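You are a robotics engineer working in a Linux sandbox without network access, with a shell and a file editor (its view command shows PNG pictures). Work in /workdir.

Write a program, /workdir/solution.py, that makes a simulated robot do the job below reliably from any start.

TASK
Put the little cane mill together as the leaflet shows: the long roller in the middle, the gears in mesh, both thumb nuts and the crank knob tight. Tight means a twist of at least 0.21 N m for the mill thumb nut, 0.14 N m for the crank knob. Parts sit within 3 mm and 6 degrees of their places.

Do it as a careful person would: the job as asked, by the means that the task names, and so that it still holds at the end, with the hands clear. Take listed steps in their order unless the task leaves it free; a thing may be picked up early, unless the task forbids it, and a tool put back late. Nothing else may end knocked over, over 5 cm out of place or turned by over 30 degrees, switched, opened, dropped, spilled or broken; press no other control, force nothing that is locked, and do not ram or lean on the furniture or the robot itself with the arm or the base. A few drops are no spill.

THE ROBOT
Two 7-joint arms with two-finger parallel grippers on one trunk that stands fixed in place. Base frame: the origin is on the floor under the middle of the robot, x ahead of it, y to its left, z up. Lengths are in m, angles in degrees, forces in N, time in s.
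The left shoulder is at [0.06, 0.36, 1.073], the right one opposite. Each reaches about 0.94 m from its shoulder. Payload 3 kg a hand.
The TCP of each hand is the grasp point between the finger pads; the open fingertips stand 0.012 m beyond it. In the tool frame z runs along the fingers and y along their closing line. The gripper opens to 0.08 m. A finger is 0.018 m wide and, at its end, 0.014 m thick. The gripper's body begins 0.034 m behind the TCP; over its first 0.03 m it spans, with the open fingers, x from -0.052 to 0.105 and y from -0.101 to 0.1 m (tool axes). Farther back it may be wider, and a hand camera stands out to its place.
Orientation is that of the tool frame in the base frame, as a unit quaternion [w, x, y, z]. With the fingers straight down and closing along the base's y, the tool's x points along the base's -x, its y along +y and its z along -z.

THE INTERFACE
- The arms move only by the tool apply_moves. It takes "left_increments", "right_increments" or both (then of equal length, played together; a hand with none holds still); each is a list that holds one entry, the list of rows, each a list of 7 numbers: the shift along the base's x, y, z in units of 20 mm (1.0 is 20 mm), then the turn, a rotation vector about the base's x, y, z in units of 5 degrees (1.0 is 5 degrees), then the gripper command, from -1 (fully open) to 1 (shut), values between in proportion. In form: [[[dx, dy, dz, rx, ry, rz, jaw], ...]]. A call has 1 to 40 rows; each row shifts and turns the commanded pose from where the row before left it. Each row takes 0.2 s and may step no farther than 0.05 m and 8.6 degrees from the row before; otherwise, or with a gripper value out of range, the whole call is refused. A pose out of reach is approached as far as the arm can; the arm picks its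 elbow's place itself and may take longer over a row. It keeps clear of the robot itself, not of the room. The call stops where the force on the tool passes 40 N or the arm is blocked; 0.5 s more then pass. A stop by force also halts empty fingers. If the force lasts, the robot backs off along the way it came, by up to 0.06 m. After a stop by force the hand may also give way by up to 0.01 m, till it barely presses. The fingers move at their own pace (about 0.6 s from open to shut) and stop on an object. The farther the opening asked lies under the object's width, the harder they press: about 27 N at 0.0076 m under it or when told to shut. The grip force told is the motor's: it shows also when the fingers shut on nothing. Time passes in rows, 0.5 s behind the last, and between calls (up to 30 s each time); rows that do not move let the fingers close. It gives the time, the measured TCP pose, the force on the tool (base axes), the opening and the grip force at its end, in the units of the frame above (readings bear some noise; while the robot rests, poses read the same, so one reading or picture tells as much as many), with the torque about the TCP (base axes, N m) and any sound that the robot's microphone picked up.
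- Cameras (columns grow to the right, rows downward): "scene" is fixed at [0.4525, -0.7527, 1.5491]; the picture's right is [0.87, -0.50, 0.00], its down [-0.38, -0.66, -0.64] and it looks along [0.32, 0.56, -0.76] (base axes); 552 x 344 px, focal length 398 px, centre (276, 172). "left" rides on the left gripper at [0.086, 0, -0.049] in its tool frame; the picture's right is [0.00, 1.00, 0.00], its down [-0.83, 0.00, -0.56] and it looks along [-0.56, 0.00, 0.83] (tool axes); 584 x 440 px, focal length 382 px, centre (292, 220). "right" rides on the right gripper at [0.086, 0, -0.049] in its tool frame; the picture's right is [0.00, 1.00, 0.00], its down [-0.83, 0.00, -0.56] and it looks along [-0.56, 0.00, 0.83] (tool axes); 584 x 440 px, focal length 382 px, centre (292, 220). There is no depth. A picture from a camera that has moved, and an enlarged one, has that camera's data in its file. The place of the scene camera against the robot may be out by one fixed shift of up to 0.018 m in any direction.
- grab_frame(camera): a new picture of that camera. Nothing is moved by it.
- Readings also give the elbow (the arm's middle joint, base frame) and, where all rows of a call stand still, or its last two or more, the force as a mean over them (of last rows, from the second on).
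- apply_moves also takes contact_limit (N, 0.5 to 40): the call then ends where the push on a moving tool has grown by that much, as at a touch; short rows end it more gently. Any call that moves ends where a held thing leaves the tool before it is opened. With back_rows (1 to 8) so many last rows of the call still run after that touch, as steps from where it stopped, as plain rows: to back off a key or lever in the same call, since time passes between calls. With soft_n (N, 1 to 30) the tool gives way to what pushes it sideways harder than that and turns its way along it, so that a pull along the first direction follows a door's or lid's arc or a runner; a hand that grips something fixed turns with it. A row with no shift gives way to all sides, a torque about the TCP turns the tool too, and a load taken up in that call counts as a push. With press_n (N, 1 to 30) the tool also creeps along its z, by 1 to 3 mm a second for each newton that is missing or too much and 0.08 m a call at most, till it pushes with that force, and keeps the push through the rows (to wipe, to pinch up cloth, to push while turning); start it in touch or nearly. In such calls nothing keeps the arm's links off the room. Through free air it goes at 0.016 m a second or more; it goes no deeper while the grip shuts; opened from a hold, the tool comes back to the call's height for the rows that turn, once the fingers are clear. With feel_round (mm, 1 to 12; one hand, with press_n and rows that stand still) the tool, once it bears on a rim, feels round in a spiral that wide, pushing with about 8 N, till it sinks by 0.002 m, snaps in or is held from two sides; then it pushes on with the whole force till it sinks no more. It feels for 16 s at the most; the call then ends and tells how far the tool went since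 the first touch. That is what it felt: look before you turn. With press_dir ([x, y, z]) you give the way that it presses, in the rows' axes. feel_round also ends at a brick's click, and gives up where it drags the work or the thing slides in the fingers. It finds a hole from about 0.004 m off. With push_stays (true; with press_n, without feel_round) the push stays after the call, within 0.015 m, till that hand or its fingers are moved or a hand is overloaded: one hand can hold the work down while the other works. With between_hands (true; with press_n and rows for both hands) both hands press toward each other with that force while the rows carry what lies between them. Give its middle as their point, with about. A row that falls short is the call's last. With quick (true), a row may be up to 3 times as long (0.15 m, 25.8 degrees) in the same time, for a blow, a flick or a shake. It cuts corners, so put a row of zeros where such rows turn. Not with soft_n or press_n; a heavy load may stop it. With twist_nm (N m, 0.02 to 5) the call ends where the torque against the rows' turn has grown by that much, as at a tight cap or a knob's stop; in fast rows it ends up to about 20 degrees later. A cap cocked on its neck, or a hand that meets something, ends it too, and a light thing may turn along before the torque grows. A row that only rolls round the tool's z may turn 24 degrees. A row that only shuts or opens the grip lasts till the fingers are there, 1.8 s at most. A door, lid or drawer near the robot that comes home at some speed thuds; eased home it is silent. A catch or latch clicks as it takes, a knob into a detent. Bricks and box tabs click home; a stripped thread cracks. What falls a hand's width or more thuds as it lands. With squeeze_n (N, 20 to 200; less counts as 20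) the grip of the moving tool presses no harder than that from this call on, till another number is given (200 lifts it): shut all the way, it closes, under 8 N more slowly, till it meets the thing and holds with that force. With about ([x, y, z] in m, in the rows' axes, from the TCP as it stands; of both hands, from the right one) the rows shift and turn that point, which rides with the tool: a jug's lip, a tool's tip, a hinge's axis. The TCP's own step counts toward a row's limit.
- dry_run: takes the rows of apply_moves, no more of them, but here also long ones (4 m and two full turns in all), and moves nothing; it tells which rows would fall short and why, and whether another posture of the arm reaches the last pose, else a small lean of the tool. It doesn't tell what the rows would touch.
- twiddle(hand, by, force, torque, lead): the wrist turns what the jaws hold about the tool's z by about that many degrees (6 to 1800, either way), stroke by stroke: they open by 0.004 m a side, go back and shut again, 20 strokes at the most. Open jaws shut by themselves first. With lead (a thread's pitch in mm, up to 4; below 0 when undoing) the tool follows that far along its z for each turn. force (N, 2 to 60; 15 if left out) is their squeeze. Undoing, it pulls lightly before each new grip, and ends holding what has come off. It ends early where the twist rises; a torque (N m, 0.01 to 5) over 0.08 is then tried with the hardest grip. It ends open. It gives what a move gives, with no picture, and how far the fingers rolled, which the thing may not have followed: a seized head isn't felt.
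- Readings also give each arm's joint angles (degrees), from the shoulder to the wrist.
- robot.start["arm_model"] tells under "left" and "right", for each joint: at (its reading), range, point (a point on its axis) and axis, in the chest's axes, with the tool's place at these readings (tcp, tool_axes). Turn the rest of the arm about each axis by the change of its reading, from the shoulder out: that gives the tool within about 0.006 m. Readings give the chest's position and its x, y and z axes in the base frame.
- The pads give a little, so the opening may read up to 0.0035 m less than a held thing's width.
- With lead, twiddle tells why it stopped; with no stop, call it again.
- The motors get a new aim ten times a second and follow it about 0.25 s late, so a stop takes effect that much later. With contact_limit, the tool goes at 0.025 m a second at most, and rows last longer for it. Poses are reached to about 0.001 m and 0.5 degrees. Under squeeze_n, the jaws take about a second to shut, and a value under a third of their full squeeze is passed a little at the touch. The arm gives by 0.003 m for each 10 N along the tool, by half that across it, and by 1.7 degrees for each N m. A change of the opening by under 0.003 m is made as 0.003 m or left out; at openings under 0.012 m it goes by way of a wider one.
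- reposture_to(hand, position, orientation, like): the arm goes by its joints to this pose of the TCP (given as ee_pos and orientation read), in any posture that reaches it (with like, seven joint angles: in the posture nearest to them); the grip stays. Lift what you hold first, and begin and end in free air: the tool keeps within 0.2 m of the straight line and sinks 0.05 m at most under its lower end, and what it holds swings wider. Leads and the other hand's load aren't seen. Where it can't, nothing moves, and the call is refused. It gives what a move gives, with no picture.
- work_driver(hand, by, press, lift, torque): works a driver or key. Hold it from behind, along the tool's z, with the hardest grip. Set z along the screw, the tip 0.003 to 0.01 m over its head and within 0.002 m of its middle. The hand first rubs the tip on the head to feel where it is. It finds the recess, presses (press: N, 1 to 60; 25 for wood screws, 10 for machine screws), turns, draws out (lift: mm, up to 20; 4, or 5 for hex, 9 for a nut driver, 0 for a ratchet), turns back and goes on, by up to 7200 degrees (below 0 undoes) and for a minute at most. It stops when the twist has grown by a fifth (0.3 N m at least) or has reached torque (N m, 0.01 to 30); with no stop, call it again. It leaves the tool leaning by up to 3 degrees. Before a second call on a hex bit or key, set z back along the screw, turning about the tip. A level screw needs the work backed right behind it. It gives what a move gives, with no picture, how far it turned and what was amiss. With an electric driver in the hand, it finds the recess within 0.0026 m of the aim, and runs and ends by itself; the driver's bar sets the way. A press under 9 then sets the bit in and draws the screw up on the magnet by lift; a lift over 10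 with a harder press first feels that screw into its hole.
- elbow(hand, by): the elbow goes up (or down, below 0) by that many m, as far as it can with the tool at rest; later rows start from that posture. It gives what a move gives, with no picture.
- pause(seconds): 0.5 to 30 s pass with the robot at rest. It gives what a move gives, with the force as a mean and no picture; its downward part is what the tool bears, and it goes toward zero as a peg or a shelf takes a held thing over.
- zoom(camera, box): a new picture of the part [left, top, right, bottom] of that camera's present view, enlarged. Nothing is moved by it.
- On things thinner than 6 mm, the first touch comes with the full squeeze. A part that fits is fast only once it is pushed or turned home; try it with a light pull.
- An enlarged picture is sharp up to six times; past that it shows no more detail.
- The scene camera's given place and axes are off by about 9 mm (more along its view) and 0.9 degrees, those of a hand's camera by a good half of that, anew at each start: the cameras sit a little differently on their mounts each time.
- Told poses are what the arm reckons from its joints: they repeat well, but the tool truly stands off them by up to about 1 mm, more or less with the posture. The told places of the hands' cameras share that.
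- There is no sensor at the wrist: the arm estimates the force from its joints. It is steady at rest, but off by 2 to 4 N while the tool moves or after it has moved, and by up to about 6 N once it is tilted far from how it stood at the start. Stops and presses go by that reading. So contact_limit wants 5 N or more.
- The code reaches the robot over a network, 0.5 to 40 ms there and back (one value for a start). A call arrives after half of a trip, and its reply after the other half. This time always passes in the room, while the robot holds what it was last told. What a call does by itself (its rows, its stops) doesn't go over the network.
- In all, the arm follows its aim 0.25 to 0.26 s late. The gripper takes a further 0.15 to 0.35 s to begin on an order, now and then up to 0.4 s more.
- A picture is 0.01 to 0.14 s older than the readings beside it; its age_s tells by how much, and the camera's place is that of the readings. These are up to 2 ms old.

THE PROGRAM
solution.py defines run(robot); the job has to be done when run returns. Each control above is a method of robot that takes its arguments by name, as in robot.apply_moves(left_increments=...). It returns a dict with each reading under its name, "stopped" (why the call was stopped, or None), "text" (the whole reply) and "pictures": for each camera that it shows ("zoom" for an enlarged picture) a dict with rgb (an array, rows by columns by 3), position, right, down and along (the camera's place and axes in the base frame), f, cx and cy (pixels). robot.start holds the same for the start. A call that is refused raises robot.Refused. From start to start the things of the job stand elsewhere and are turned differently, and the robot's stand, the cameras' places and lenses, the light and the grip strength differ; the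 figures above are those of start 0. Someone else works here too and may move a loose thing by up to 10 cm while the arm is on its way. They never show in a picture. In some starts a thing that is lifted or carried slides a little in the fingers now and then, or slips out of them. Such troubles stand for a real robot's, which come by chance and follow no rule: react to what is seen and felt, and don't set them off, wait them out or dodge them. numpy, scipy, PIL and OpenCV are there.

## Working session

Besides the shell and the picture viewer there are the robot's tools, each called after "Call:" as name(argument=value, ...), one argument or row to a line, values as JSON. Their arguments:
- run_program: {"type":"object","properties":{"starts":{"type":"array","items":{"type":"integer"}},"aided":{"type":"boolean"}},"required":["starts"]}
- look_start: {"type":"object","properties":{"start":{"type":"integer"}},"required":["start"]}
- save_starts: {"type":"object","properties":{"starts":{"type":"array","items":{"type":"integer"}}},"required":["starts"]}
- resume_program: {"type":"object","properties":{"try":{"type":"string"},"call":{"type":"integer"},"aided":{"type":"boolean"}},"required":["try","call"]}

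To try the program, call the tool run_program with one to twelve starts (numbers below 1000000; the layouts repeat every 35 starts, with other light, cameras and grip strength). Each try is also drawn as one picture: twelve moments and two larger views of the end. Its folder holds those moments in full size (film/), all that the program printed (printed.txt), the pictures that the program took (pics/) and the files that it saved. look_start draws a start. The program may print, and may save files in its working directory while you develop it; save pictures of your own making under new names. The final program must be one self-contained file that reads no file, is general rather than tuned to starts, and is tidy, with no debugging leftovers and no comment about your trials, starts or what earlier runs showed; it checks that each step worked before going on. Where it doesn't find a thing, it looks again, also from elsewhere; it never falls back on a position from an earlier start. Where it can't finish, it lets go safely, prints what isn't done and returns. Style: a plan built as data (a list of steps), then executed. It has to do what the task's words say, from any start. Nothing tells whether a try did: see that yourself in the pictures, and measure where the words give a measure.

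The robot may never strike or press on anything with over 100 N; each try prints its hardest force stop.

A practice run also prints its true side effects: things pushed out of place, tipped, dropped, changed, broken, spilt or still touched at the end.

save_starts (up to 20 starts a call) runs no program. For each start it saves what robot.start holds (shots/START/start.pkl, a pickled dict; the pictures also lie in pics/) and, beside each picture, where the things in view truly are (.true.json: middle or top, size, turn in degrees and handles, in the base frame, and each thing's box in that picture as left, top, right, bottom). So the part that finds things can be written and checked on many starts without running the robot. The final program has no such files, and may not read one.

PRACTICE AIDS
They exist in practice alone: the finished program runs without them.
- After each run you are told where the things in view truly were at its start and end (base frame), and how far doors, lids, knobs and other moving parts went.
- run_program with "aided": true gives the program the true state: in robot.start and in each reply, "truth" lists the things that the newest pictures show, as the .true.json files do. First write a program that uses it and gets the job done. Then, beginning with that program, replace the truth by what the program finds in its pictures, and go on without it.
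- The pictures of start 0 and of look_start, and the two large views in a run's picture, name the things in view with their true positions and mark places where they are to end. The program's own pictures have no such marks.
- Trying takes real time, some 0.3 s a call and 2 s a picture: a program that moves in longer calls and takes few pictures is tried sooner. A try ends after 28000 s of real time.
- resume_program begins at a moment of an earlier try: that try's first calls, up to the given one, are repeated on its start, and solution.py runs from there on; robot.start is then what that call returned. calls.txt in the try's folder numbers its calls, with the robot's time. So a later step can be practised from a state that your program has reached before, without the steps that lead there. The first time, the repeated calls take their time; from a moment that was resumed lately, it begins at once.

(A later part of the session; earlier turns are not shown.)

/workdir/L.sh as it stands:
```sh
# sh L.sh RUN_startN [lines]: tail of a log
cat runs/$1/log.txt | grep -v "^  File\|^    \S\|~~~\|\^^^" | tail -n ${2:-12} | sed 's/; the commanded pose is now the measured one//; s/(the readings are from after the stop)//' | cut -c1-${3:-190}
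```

```bash
cd /workdir && sh L.sh 041_start5 140 170 | grep -v "fit gauge"
```

```text
 831    0.0 STEP 21 fit the gear at +0 mm, 128 mm up real 0
 836 1548.2    fit refit base 0.60 d [ 0.1 -0.7 -1. ] [ 0.   0.3 -0.2] [672.0 -124.6 728.4 y56.1 l0.3]
 837 1548.2    fit sight_closely gear 0.98 d [-0.6 -0.6  1.4] [ 0.  -0.  -0.3] [649.2 -158.0 857.8 y-137.6 l0.0]
 838 1548.2    turned long roller 0.97 [672.0 -124.6 751.3 y-33.3 l0.0] was [672.5 -124.0 751.4 y-33.8 l0.0]
 843 1556.0    fit take gear 1.00 d [0.6 0.3 0.4] [-0.  0.  0.] [650.2 234.9 733.7 y-0.1 l0.0]
 846 1560.4    grip w 46.8 F 22 [650.1 235.0 751.3 y15 t10]
 851 1568.3    in hand [ 0.2 -0.1  3.3] w 46.8
 853 1572.9    lower short 15.3 dxy [0.1 0.3] dF [-0.7 -0.7  3.4] [672.2 -124.0 889.0 y-108 t10]
 855 1576.7    lower short 1.7 dxy [0.4 0.6] dF [-0.2 -1.7  3.2] [672.5 -123.7 875.4 y-110 t10]
 858 1579.3    fit check gear 0.99 d [-0.6 -0.1  1.4] [ 0.  -0.  -0.1] [672.2 -124.1 857.9 y-125.9 l0.0]
 858 1579.3 STEP 22 fit the gear at +42 mm, 128 mm up real 23
 863 1587.2    fit refit base 0.50 d [1.  0.  0.3] [-0.3 -0.7  1. ] [675.3 -122.6 728.2 y57.1 l0.7]
 864 1587.2    fit sight_closely gear 0.97 d [ 0.3 -0.7  1. ] [-0. -0. -1.] [673.0 -123.4 857.7 y-125.8 l0.0]
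 865 1587.2    turned short roller 0.98 [696.4 -87.0 751.1 y-48.6 l0.0] was [696.5 -88.3 751.7 y-47.6 l0.0]
 870 1593.2    fit take gear 1.00 d [-0.1  0.8  0.2] [-0.  0.  0.] [650.1 149.6 733.7 y-90.1 l0.0]
 875 1598.9    grip w 46.8 F 22 [650.3 149.5 751.8 y-15 t10]
 879 1604.4    in hand [ 1.1 -0.2  4.2] w 46.8
 881 1607.8    lower short 13.1 dxy [-0.5  0.5] dF [-0.3 -1.7  0.4] [696.1 -86.2 888.1 y27 t10]
 883 1612.2    lower short 1.0 dxy [0.  0.1] dF [-0.2  2.3 -0.2] [696.6 -86.6 876.0 y30 t10]
 886 1615.1    fit check gear 0.95 d [-0.1 -0.8  0.7] [-0.2  0.1 -0.5] [695.6 -87.5 857.4 y-45.2 l0.2]
 886 1615.1 STEP 23 fit the crank at +0 mm, 142 mm up real 45
 892 1626.1    fit refit base 0.54 d [-0.5  0.5  1.2] [ 0.2  0.1 -0.9] [672.3 -123.7 729.9 y56.2 l0.2]
 893 1626.1    turned long roller 0.98 [672.6 -124.0 751.6 y-34.7 l0.0] was [672.8 -123.7 752.9 y-125.7 l0.0]
 897 1631.5    fit take crank 0.85 d [ 1.4 -0.  -2.4] [-0.   0.   0.1] [809.5 -330.4 731.5 y-86.5 l0.0]
 897 1631.5    fit settle_freely crank 0.93 d [-0.   0.3 -0.2] [-1.9  0.2 -0.1] [809.4 -329.0 732.7 y-86.6 l1.9]
 897 1631.5    fit settle_freely crank 0.92 d [-0.  0. -0.] [-0.  0. -0.] [809.4 -328.9 732.7 y-86.6 l2.0]
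 902 1637.1    grip w 22.8 F 22 [809.7 -331.2 746.0 y-87 t0]
 906 1642.4    in hand [ 2.4 -0.2 -2.2] w 22.8
 910 1649.4    lower short -0.3 dxy [ 0.2 -0. ] dF [ 0.4 -1.   2.8] [675.0 -125.3 884.5 y-34 t2]
 913 1652.0    fit check crank 0.81 d [ 0.9 -0.2  0.4] [0.8 3.5 0.9] [672.6 -123.9 872.4 y-33.8 l3.6]
 913 1652.0 STEP 24 fit the crank knob at +0 mm, 162 mm up real 64
 916 1655.8    fit refit base 0.52 d [-0.9 -0.1  0.1] [-0.  -0.4  0.3] [673.3 -123.6 730.0 y56.5 l0.4]
 917 1655.8    fit sight_closely long roller 0.94 d [0.3 0.7 0. ] [ 0.  0. -0.] [671.9 -125.2 752.5 y-34.4 l0.0]
 922 1662.1    fit take crank knob 0.84 d [-0.6 -0.9  0.3] [-0. -0. -0.] [668.5 -523.4 733.8 y-15.0 l0.0]
 922 1662.1    fit settle_freely crank knob 0.89 d [-0.   0.   0.4] [ 0.9 -0.4 -0.5] [668.9 -523.5 733.5 y-14.3 l0.9]
 922 1662.1    fit settle_freely crank knob 0.92 d [-0.1  0.1  0.7] [-0.3  2.1  3.3] [669.3 -523.4 732.9 y-18.2 l0.9]
 927 1667.6    grip w 26.8 F 22 [668.8 -523.3 753.3 y-15 t0]
 930 1672.8    in hand [-0.7 -0.1  3.6] w 26.8
 933 1678.0    lower short 0.8 dxy [ 0.5 -0.2] dF [-1.3  1.1  2. ] [672.0 -125.4 912.9 y26 t1]
 936 1680.6    fit check crank knob 0.88 d [0.5 0.3 1.5] [ 0.3 -0.4 -0. ] [672.7 -124.4 893.0 y26.3 l0.5]
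 936 1680.6 STEP 25 tighten the crank knob at +0 mm real 83
 941 1685.0    fit locate crank knob 0.75 d [ 0.  -0.1  1.3] [0. 0. 0.] [672.6 -124.6 893.3 y26.3 l0.0]
 945 1749.4    ! twiddle {'hand': 'right', 'by': 900.0, 'lead': 1.0, 'force': 4, 'torque': 0.07}  fingers rolled: 480.0 | strokes: 9
 952 1756.1    fit locate crank knob 0.75 d [ 1.   0.6 -0.6] [ 0. -0.  0.] [673.2 -123.5 892.7 y26.3 l0.0]
 956 1818.3    ! twiddle {'hand': 'right', 'by': 900.0, 'lead': 1.0, 'force': 4, 'torque': 0.07}  fingers rolled: 900.0 | strokes: 6
 963 1824.6    fit locate crank knob 0.79 d [-0.   0.  -3.3] [-0. -0.  0.] [672.5 -124.5 889.5 y26.3 l0.0]
 965 1887.5    ! twiddle {'hand': 'right', 'by': 900.0, 'lead': 1.0, 'force': 4, 'torque': 0.07}  fingers rolled: 801.0 | strokes: 7
 972 1892.8    fit locate crank knob 0.81 d [ 0.6  0.3 -2.3] [ 0. -0.  0.] [672.9 -124.0 887.2 y26.3 l0.0]
 974 1912.2    ! twiddle {'hand': 'right', 'by': 236.50278548866018, 'lead': 1.0, 'force': 4, 'torque': 0.07}  fingers rolled: 236.0 | strokes: 2
 980 1918.0    turned crank 0.99 [672.5 -122.9 872.2 y-59.8 l0.0] was [672.6 -124.5 872.0 y-34.4 l0.0]
 984 1926.4    fit locate crank knob 0.80 d [ 0.6 -1.1 -0.3] [ 0. -0. -0.] [673.6 -125.3 886.9 y26.3 l0.0]
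 989 1934.5    stroke 151..61 [673.2 -125.1 907.1 y61 t0] T 0.01 ()
 995 1942.4    stroke 151..61 [673.4 -126.0 905.9 y61 t1] T -0.12 ()
 998 1945.9    turned crank 0.99 [672.4 -123.2 872.2 y-61.5 l0.0] was [672.5 -122.9 872.0 y-59.8 l0.0]
1002 1954.3    fit locate crank knob 0.79 d [ 0.5 -1.  -0. ] [ 0.  0. -0.] [673.4 -125.3 887.0 y26.3 l0.0]
1009 1963.8    stroke 151..61 [673.0 -125.7 906.6 y61 t0] T 0.01 ()
1015 1971.9    stroke 151..61 [673.7 -125.4 906.3 y62 t0] T 0.08 ()
1020 1976.8    turned crank 0.98 [673.5 -123.2 872.0 y-75.0 l0.0] was [672.4 -123.2 872.0 y-61.5 l0.0]
1025 1985.4    fit locate crank knob 0.75 d [ 0.6 -1.1 -0. ] [ 0. -0.  0.] [673.5 -125.3 887.0 y26.3 l0.0]
1032 1994.5    stroke 137..55 [673.9 -125.5 906.3 y55 t0] T 0.08 ()
1036 2000.7    stroke 137..55 [673.7 -125.8 906.9 y55 t0] T 0.06 ()
1041 2005.4    turned crank 0.87 [672.0 -124.1 872.6 y127.9 l0.0] was [673.5 -123.2 872.0 y-75.0 l0.0]
1046 2015.7    fit locate crank knob 0.78 d [ 1.1 -0.6 -0.2] [ 0.  0. -0.] [673.8 -124.6 886.8 y26.3 l0.0]
1056 2033.4    stroke 147..136 [673.8 -124.3 905.9 y136 t0] T 0.16 ()
1062 2039.5    stroke 142..131 [673.9 -125.2 907.3 y131 t0] T 0.17 ()
1067 2044.8    stroke 137..126 [674.0 -124.7 905.9 y125 t0] T 0.21 ()
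1073 2051.2    stroke 132..121 [674.2 -124.7 906.7 y121 t0] T 0.43 ()
1079 2057.3    stroke 127..116 [673.0 -125.2 906.3 y116 t0] T 0.20 ()
1082 2061.5 END real 550
```

View /workdir/runs/041_start5/film.png

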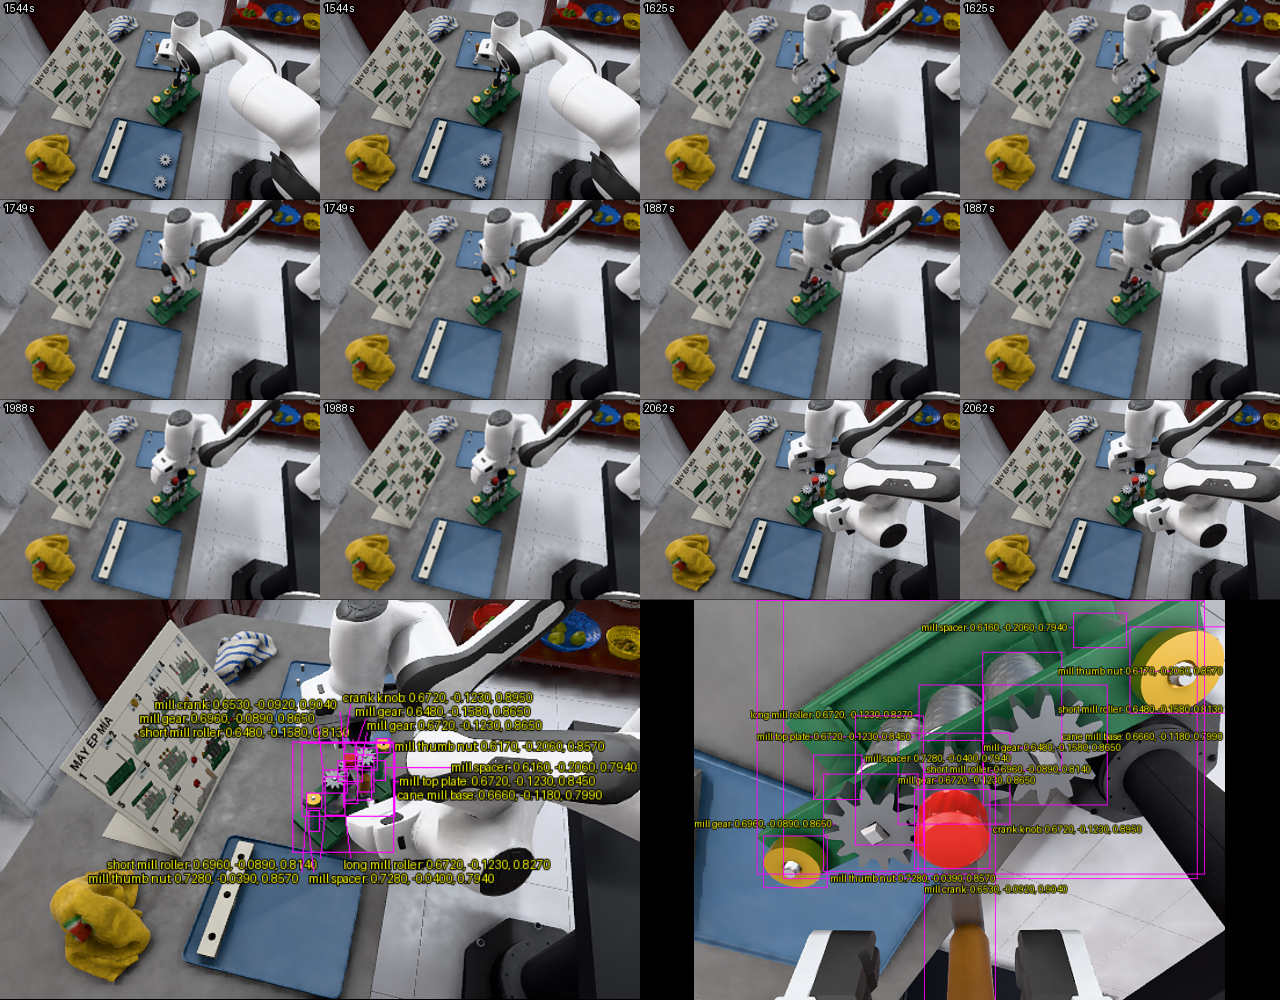

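```bash
cd /workdir; ls; wc -l src/*.py; cat mk.sh go.sh L.sh; cat src/p_plan.py; cat src/z_dev.py 2>/dev/null || cat z_dev.py
```

```text
L.sh
bench1.py
cal1.py
cal2.py
crk.py
dbg.py
dxy.py
e1.py
e2.py
ed.py
extra.py
feels.py
fixL.npy
fixR.npy
go.sh
holes.py
holes2.py
lib0.py
mk.sh
mont.py
pics
prof.py
runs
shots
solution.py
src
src_old
start0
t.py
t1.py
t2.py
tmp
und.py
vis0.py
warp.py
z_dev.py
   86 src/a_head.py
  176 src/b_shapes.py
  372 src/c_vision.py
  241 src/d_hand.py
  232 src/e_bench.py
  132 src/f_tow.py
  123 src/g_handling.py
  197 src/gz_strays.py
  334 src/h_steps.py
   74 src/p_plan.py
 1967 total
cat $(ls src/[a-y]*_*.py | LC_ALL=C sort) "$@" > solution.py
# sh go.sh [run step] [until] : build dev solution; prints the call to resume from
if [ -n "$2" ]; then R="('$1',$2)"; python3 -c "
import pickle,glob;f=glob.glob('/workdir/runs/$1*')[0];print(f,'call',pickle.load(open(f+'/s%02d.pkl'%$2,'rb'))['n'])"; else R=None; fi
touch extra.py; (cat extra.py; echo "def run(robot): dev_run(robot,$R,${3:-99},globals().get('then'))") > tmp/tail.py
sh mk.sh z_dev.py tmp/tail.py && python3 -c "import ast;ast.parse(open('solution.py').read())"
# sh L.sh RUN_startN [lines]: tail of a log
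cat runs/$1/log.txt | grep -v "^  File\|^    \S\|~~~\|\^^^" | tail -n ${2:-12} | sed 's/; the commanded pose is now the measured one//; s/(the readings are from after the stop)//' | cut -c1-${3:-190}
# ---------------------------------------------------------------- the plan

@dataclass
class Chore:
    """A step that is one action on the whole bench."""
    name: str
    action: object

    def __call__(self, bench):
        self.action(bench)


def get_to_know(name):
    def action(bench):
        hand = bench.hands[name]
        bench.find_tray(hand)
        bench.calibrate(hand)
        bench.survey(hand)
    return action


OUTER, STUDS = (-PITCH, PITCH), (-STUD, STUD)
PLAN = [
    Chore('look over the left tray', get_to_know('left')),
    Chore('look over the right tray', get_to_know('right')),
    Chore('draw the base within reach', draw_base_near),
    Chore('look for what has fallen over', find_the_fallen),
    *[Fit('left', BUSH, x, 20, 10, BASE, (11, 30)) for x in HOLES],
    *[Fit('left', SHORT_ROLLER, x, 22, 16, BUSH, (10, 38), OFFSET_YAWS) for x in OUTER],
    Fit('left', LONG_ROLLER, 0, 22, 16, BUSH, (10, 38), SQUARE_YAWS),
    *[Fit('right', SPACER, x, 18, 120, BASE, (3, 138)) for x in STUDS],
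    Fit('right', PLATE, 0, 110, 61, BASE, (STUD, 138), (0, 180)),
    *[Fit('left', BUSH, x, 110, 36, PLATE, (11, 120)) for x in OUTER],
    Fit('left', BUSH, 0, 110, 61, PLATE, (11, 120)),
    *[step for x in STUDS for step in (Fit('right', NUT, x, 128, 10, BASE, (3, 138)),
                                       Tighten('right', NUT, x, 120, pitch=1.25, twist=0.21))],
    FitInMesh('left', GEAR, -PITCH, 128, 18, SHORT_ROLLER, (5, 145), neighbour=0),
    FitInMesh('left', GEAR, 0, 128, 43, LONG_ROLLER, (5, 157), neighbour=-PITCH),
    FitInMesh('left', GEAR, PITCH, 128, 18, SHORT_ROLLER, (5, 145), neighbour=0),
    FitOnSquare('right', CRANK, 0, 142, 29, LONG_ROLLER, (5, 157)),
    Fit('right', KNOB, 0, 162, 8, LONG_ROLLER, (2, 170)),
    TightenOnCrank('right', KNOB, 0, 157, pitch=1.0, twist=0.14),
]
ATTEMPTS = 7


# ---------------------------------------------------------------- carrying it out

def free_hands(bench):
    """Backs both hands off from whatever they were at, and sets down what they hold."""
    for hand in bench.hands.values():
        if not hand.held:
            hand.let_go(hand.width + 2 * GAP)
        hand.go(shifted(hand.aim, max(0.0, min(0.06, 1.0 - hand.position[2])) * UP), pace=0.01)
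    for hand in bench.hands.values():
        if hand.held:
            put_away(bench, hand)


def carry_out(bench, step):
    """Tries the step till it works, with the bench put in order after each setback. Returns whether it did."""
    for bench.setbacks in range(ATTEMPTS):
        try:
            if bench.setbacks:
                free_hands(bench)
                if bench.base is not None:
                    bench.find_base(bench.hands['right'])
            step(bench)
            return True
        except (Trouble, ValueError, bench.robot.Refused) as trouble:
            print(f'{step.name}: {trouble}')
            if isinstance(trouble, Slip):
                bench.last_seen = trouble.place
    return False


# ======== dev tail
import time as _time, pickle as _pickle, traceback as _tb
import zlib as _zlib; _FITS=open('fits.pkl','wb')
_LOG=open('log.txt','w'); _N=[0,0,0.0]; _T0=_time.time()
def log(*a):
    print('%4d %6.1f'%(_N[0],_N[2]),*a,file=_LOG,flush=True)
def ps(p): return '[%.1f %.1f %.1f y%.1f l%.1f]'%(*(p[:3,3]*1e3),yaw_of(p),lean_of(p))
def pt(p): return '[%.1f %.1f %.1f y%.0f t%.0f]'%(*(p[:3,3]*1e3),yaw_of(p[:3,:3]@FINGERS_DOWN),180-lean_of(p))
class Spy:
    def __init__(s,r): s._r=r; s.start=r.start; s.Refused=r.Refused
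    def __getattr__(s,n):
        f=getattr(s._r,n)
        def g(**k):
            r=f(**k); _N[0]+=1; _N[2]=r.get('t',_N[2]) or _N[2]
            if 'truth' in r: s.truth=r['truth']
            if 'feel_round' in k: log('   feel',(r['stopped'] or '')[25:80],' | '.join(l for l in r['text'].split('\n') if 'since the first' in l)[-60:])
            elif r.get('stopped') and 'contact_limit' not in k and 'twist_nm' not in k or n not in('apply_moves','zoom','grab_frame'): log('   !',n,{a:b for a,b in k.items() if 'incr' not in a},(r.get('stopped') or '')[:75], '' if n=='apply_moves' else ' | '.join(l for l in r['text'].split('\n') if not l.strip().startswith(('left_','right_','t:','chest')))[:500])
            snd=[l for l in r['text'].split('\n') if any(w in l.lower() for w in('sound','thud','click','heard'))]
            if snd: log('   ~',snd)
            return r
        return g
def overlay(v,things,others=(),txt=''):
    im=v.rgb.copy()
    if things:
      for u in v.project(v.visible(things,others)[:,:3]): cv2.circle(im,(int(u[0]*16-8),int(u[1]*16-8)),10,(255,0,255),-1,cv2.LINE_AA,4)
    cv2.putText(im,txt,(3,16),0,.55,(255,255,0),2); _N[1]+=1
    cv2.imwrite('o%04d_%d.jpg'%(_N[0],_N[1]),im[...,::-1],[1,85])
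_fit=fit; QUIET=('ranked','recognise','adjust_mount','spot_base','confirm','settle_turned')
def fit(view,things,pivot,slack,span=(0,)*6,others=(),grain=.6,earlier=()):
    m,share=_fit(view,things,pivot,slack,span,others,grain,earlier)
    st=[f.name for f in _tb.extract_stack()]
    _pickle.dump(dict(n=_N[0],who=[n for n in st if n not in('fit','settle')][-2:],crc=_zlib.crc32(view.rgb.tobytes()),pose=view.pose,blockers=[(t.shape.boxes,t.pose) for t in view.blockers],things=[_th(t) for t in things],pivot=pivot,slack=slack,span=span,others=[_th(t) for t in others],grain=grain,m=m,share=share),_FITS); _FITS.flush()
    if not any(q in st for q in QUIET):
        d=inverse(pivot)@m@pivot; who=[n for n in st if n not in('fit','settle')][-1]
        txt='%s %s %.2f'%(who,things[0].shape.name,share)
        log('   fit',txt,'d',np.round(d[:3,3]*1e3,1),np.round(Rotation.from_matrix(d[:3,:3]).as_rotvec(degrees=True),1),ps(m@things[0].pose))
        overlay(view,[Thing(t.shape,m@t.pose) for t in things],others,txt)
    return m,share
_adj=adjust_mount
def adjust_mount(v,t,k):
    m,mv,e=_adj(v,t,k); log('   mount',np.round(m[:3,3]*1e3,1),np.round(Rotation.from_matrix(m[:3,:3]).as_rotvec(degrees=True),2),'err %.2f z %.1f'%(e,np.mean([x.pose[2,3]-LEVELS.get(x.shape,TRAY) for x in mv])*1e3)); return m,mv,e
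_fp=Towing.first_pull
def _first_pull(s):
    r=_fp(s); b=s.bench.base; p=np.array([[*b[:2,3],np.radians(yaw_of(b))]])
    log('   tow',ps(b),'short %.1f room %.1f'%(s.shortfall(p)[0]*1e3,s.room(p)[0]*1e3),r and (r[0],np.round(r[1]*1e3))); return r
Towing.first_pull=_first_pull
_SH={s.name:s for s in globals().copy().values() if isinstance(s,Shape) and s is not BASE_OUTLINE}
def _th(t): return t and (t.shape.name,t.pose)
def _ht(t): return t and Thing(_SH[t[0]],t[1])
def save_state(b,i):
    d=dict(i=i,n=_N[0],trays=b.trays,homes=[_th(t) for t in b.homes],loose=[_th(t) for t in b.loose],fitted=[_th(t) for t in b.fitted],base=b.base,
           hands={n:dict(aim=h.aim,pose=h.pose,opening=h.opening,mount=h.mount,width=h.width,held=_th(h.held),held_width=h.held_width) for n,h in b.hands.items()})
    _pickle.dump(d,open('s%02d.pkl'%i,'wb'))
def dev_bench(robot,RESUME):
    spy=Spy(robot)
    if not RESUME:
        _pickle.dump(robot.start,open('start.pkl','wb')); return Bench(spy),0
    import glob
    folder=glob.glob('/workdir/runs/%s*'%RESUME[0])[0]
    spy.start=_pickle.load(open(folder+'/start.pkl','rb')); _pickle.dump(spy.start,open('start.pkl','wb'))
    d=_pickle.load(open(folder+'/s%02d.pkl'%RESUME[1],'rb')); b=Bench(spy); _N[0]=d['n']
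    b.trays,b.base=d['trays'],d['base']; b.loose=[_ht(t) for t in d['loose']]; b.homes=[_ht(t) for t in d.get('homes',[])]; b.fitted=[_ht(t) for t in d['fitted']]
    for n,h in d['hands'].items(): b.hands[n].__dict__.update(h); b.hands[n].held=_ht(h.get('held'))
    return b,d['i']+(RESUME[0]<'041' and d['i']>2)
_lower=lower
def lower(hand,seat,entry,*a,**k):
    g=seat@inverse(hand.held.pose); f0=hand.force.copy(); r=_lower(hand,seat,entry,*a,**k)
    log('   lower short %.1f'%(r*1e3),'dxy',np.round((hand.position-g[:3,3])[:2]*1e3,1),'dF',np.round(hand.force-f0,1),pt(hand.pose)); return r
_jaws=Hand.jaws
def _j(s,o,*a):
    _jaws(s,o,*a)
    if o==0 and not s.opening_log_off: log('   grip w %.1f'%(s.width*1e3),'F %.0f'%s.reply[s.name+'_finger_force'],pt(s.pose))
Hand.jaws=_j
Hand.opening_log_off=property(lambda s:any(f.name =='stroke' for f in _tb.extract_stack()))
_gauge=gauge
def gauge(hand,*a):
    r=_gauge(hand,*a); h=hand.held; log('   in hand',np.round(apply(h.pose,[0,0,h.shape.height])*1e3,1),'w %.1f'%(hand.width*1e3)); return r
_print=print
def print(*a,**k):
    if k: return _print(*a,**k)
    log('TROUBLE',*a); 
    import sys
    if sys.exc_info()[0] is ValueError: log(_tb.format_exc()[-500:])
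_search=search
def search(bench,shape,*a):
    t=_search(bench,shape,*a); log('   found',shape.name,t and ps(t.pose),'real %.0f'%(_time.time()-_T0)); return t
_sd=set_down
def set_down(bench,hand,seat,depth):
    log('   set down',hand.name,'from',pt(hand.pose),'to',ps(seat),pt(seat@inverse(hand.held.pose)),depth); return _sd(bench,hand,seat,depth)
_stroke=Tighten.stroke
def _st(s,hand,spot,a,b,*r,**k):
    t=_stroke(s,hand,spot,a,b,*r,**k); log('   stroke %.0f..%.0f'%(a,b),pt(hand.pose),'T %.2f'%t,r); return t
Tighten.stroke=_st
_stt=settle_turned
def settle_turned(view,thing,slack,others,spacing):
    t,share=_stt(view,thing,slack,others,spacing); log('   turned',t.shape.name,'%.2f'%share,ps(t.pose),'was',ps(thing.pose)); overlay(view,[t],others,'turned %.2f'%share); return t,share
_rk=ranked
def ranked(views,seeds,known,reach,least):
    r=_rk(views,seeds,known,reach,least)
    if reach==1 or len(views)>1:
        log('   ranked',len(views),len(seeds),'->',[(ps(t.pose),'%.2f %.0f'%views[-1].evidence(t,known)) for t in r[:3]]); overlay(views[-1],r[:1] or seeds[:1],(),'ranked %d %d'%(len(views),len(r)))
    return r
_cf=confirm
def confirm(bench,hand,view,seeds):
    t=_cf(bench,hand,view,seeds); overlay(view,[t] if t else seeds[:3],(),'confirm %s'%bool(t)); return t
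def dev_run(robot,RESUME=None,until=99,then=None):
    b,i0=dev_bench(robot,RESUME)
    try:
        for i,step in list(enumerate(PLAN))[i0:until]:
            save_state(b,i); log('STEP',i,step.name,'real %.0f'%(_time.time()-_T0))
            if not carry_out(b,step): log('FAILED'); break
            if i<2: log('   lacking',[s.name for s in b.lacking(b.hands[['left','right'][i]])])
        save_state(b,max(i0,min(until,len(PLAN)))); log('END real %.0f'%(_time.time()-_T0))
        if then: then(b)
    except Exception:
        log(_tb.format_exc()[-700:])
        for n in ('left','right','scene'): robot.grab_frame(camera=n)
```

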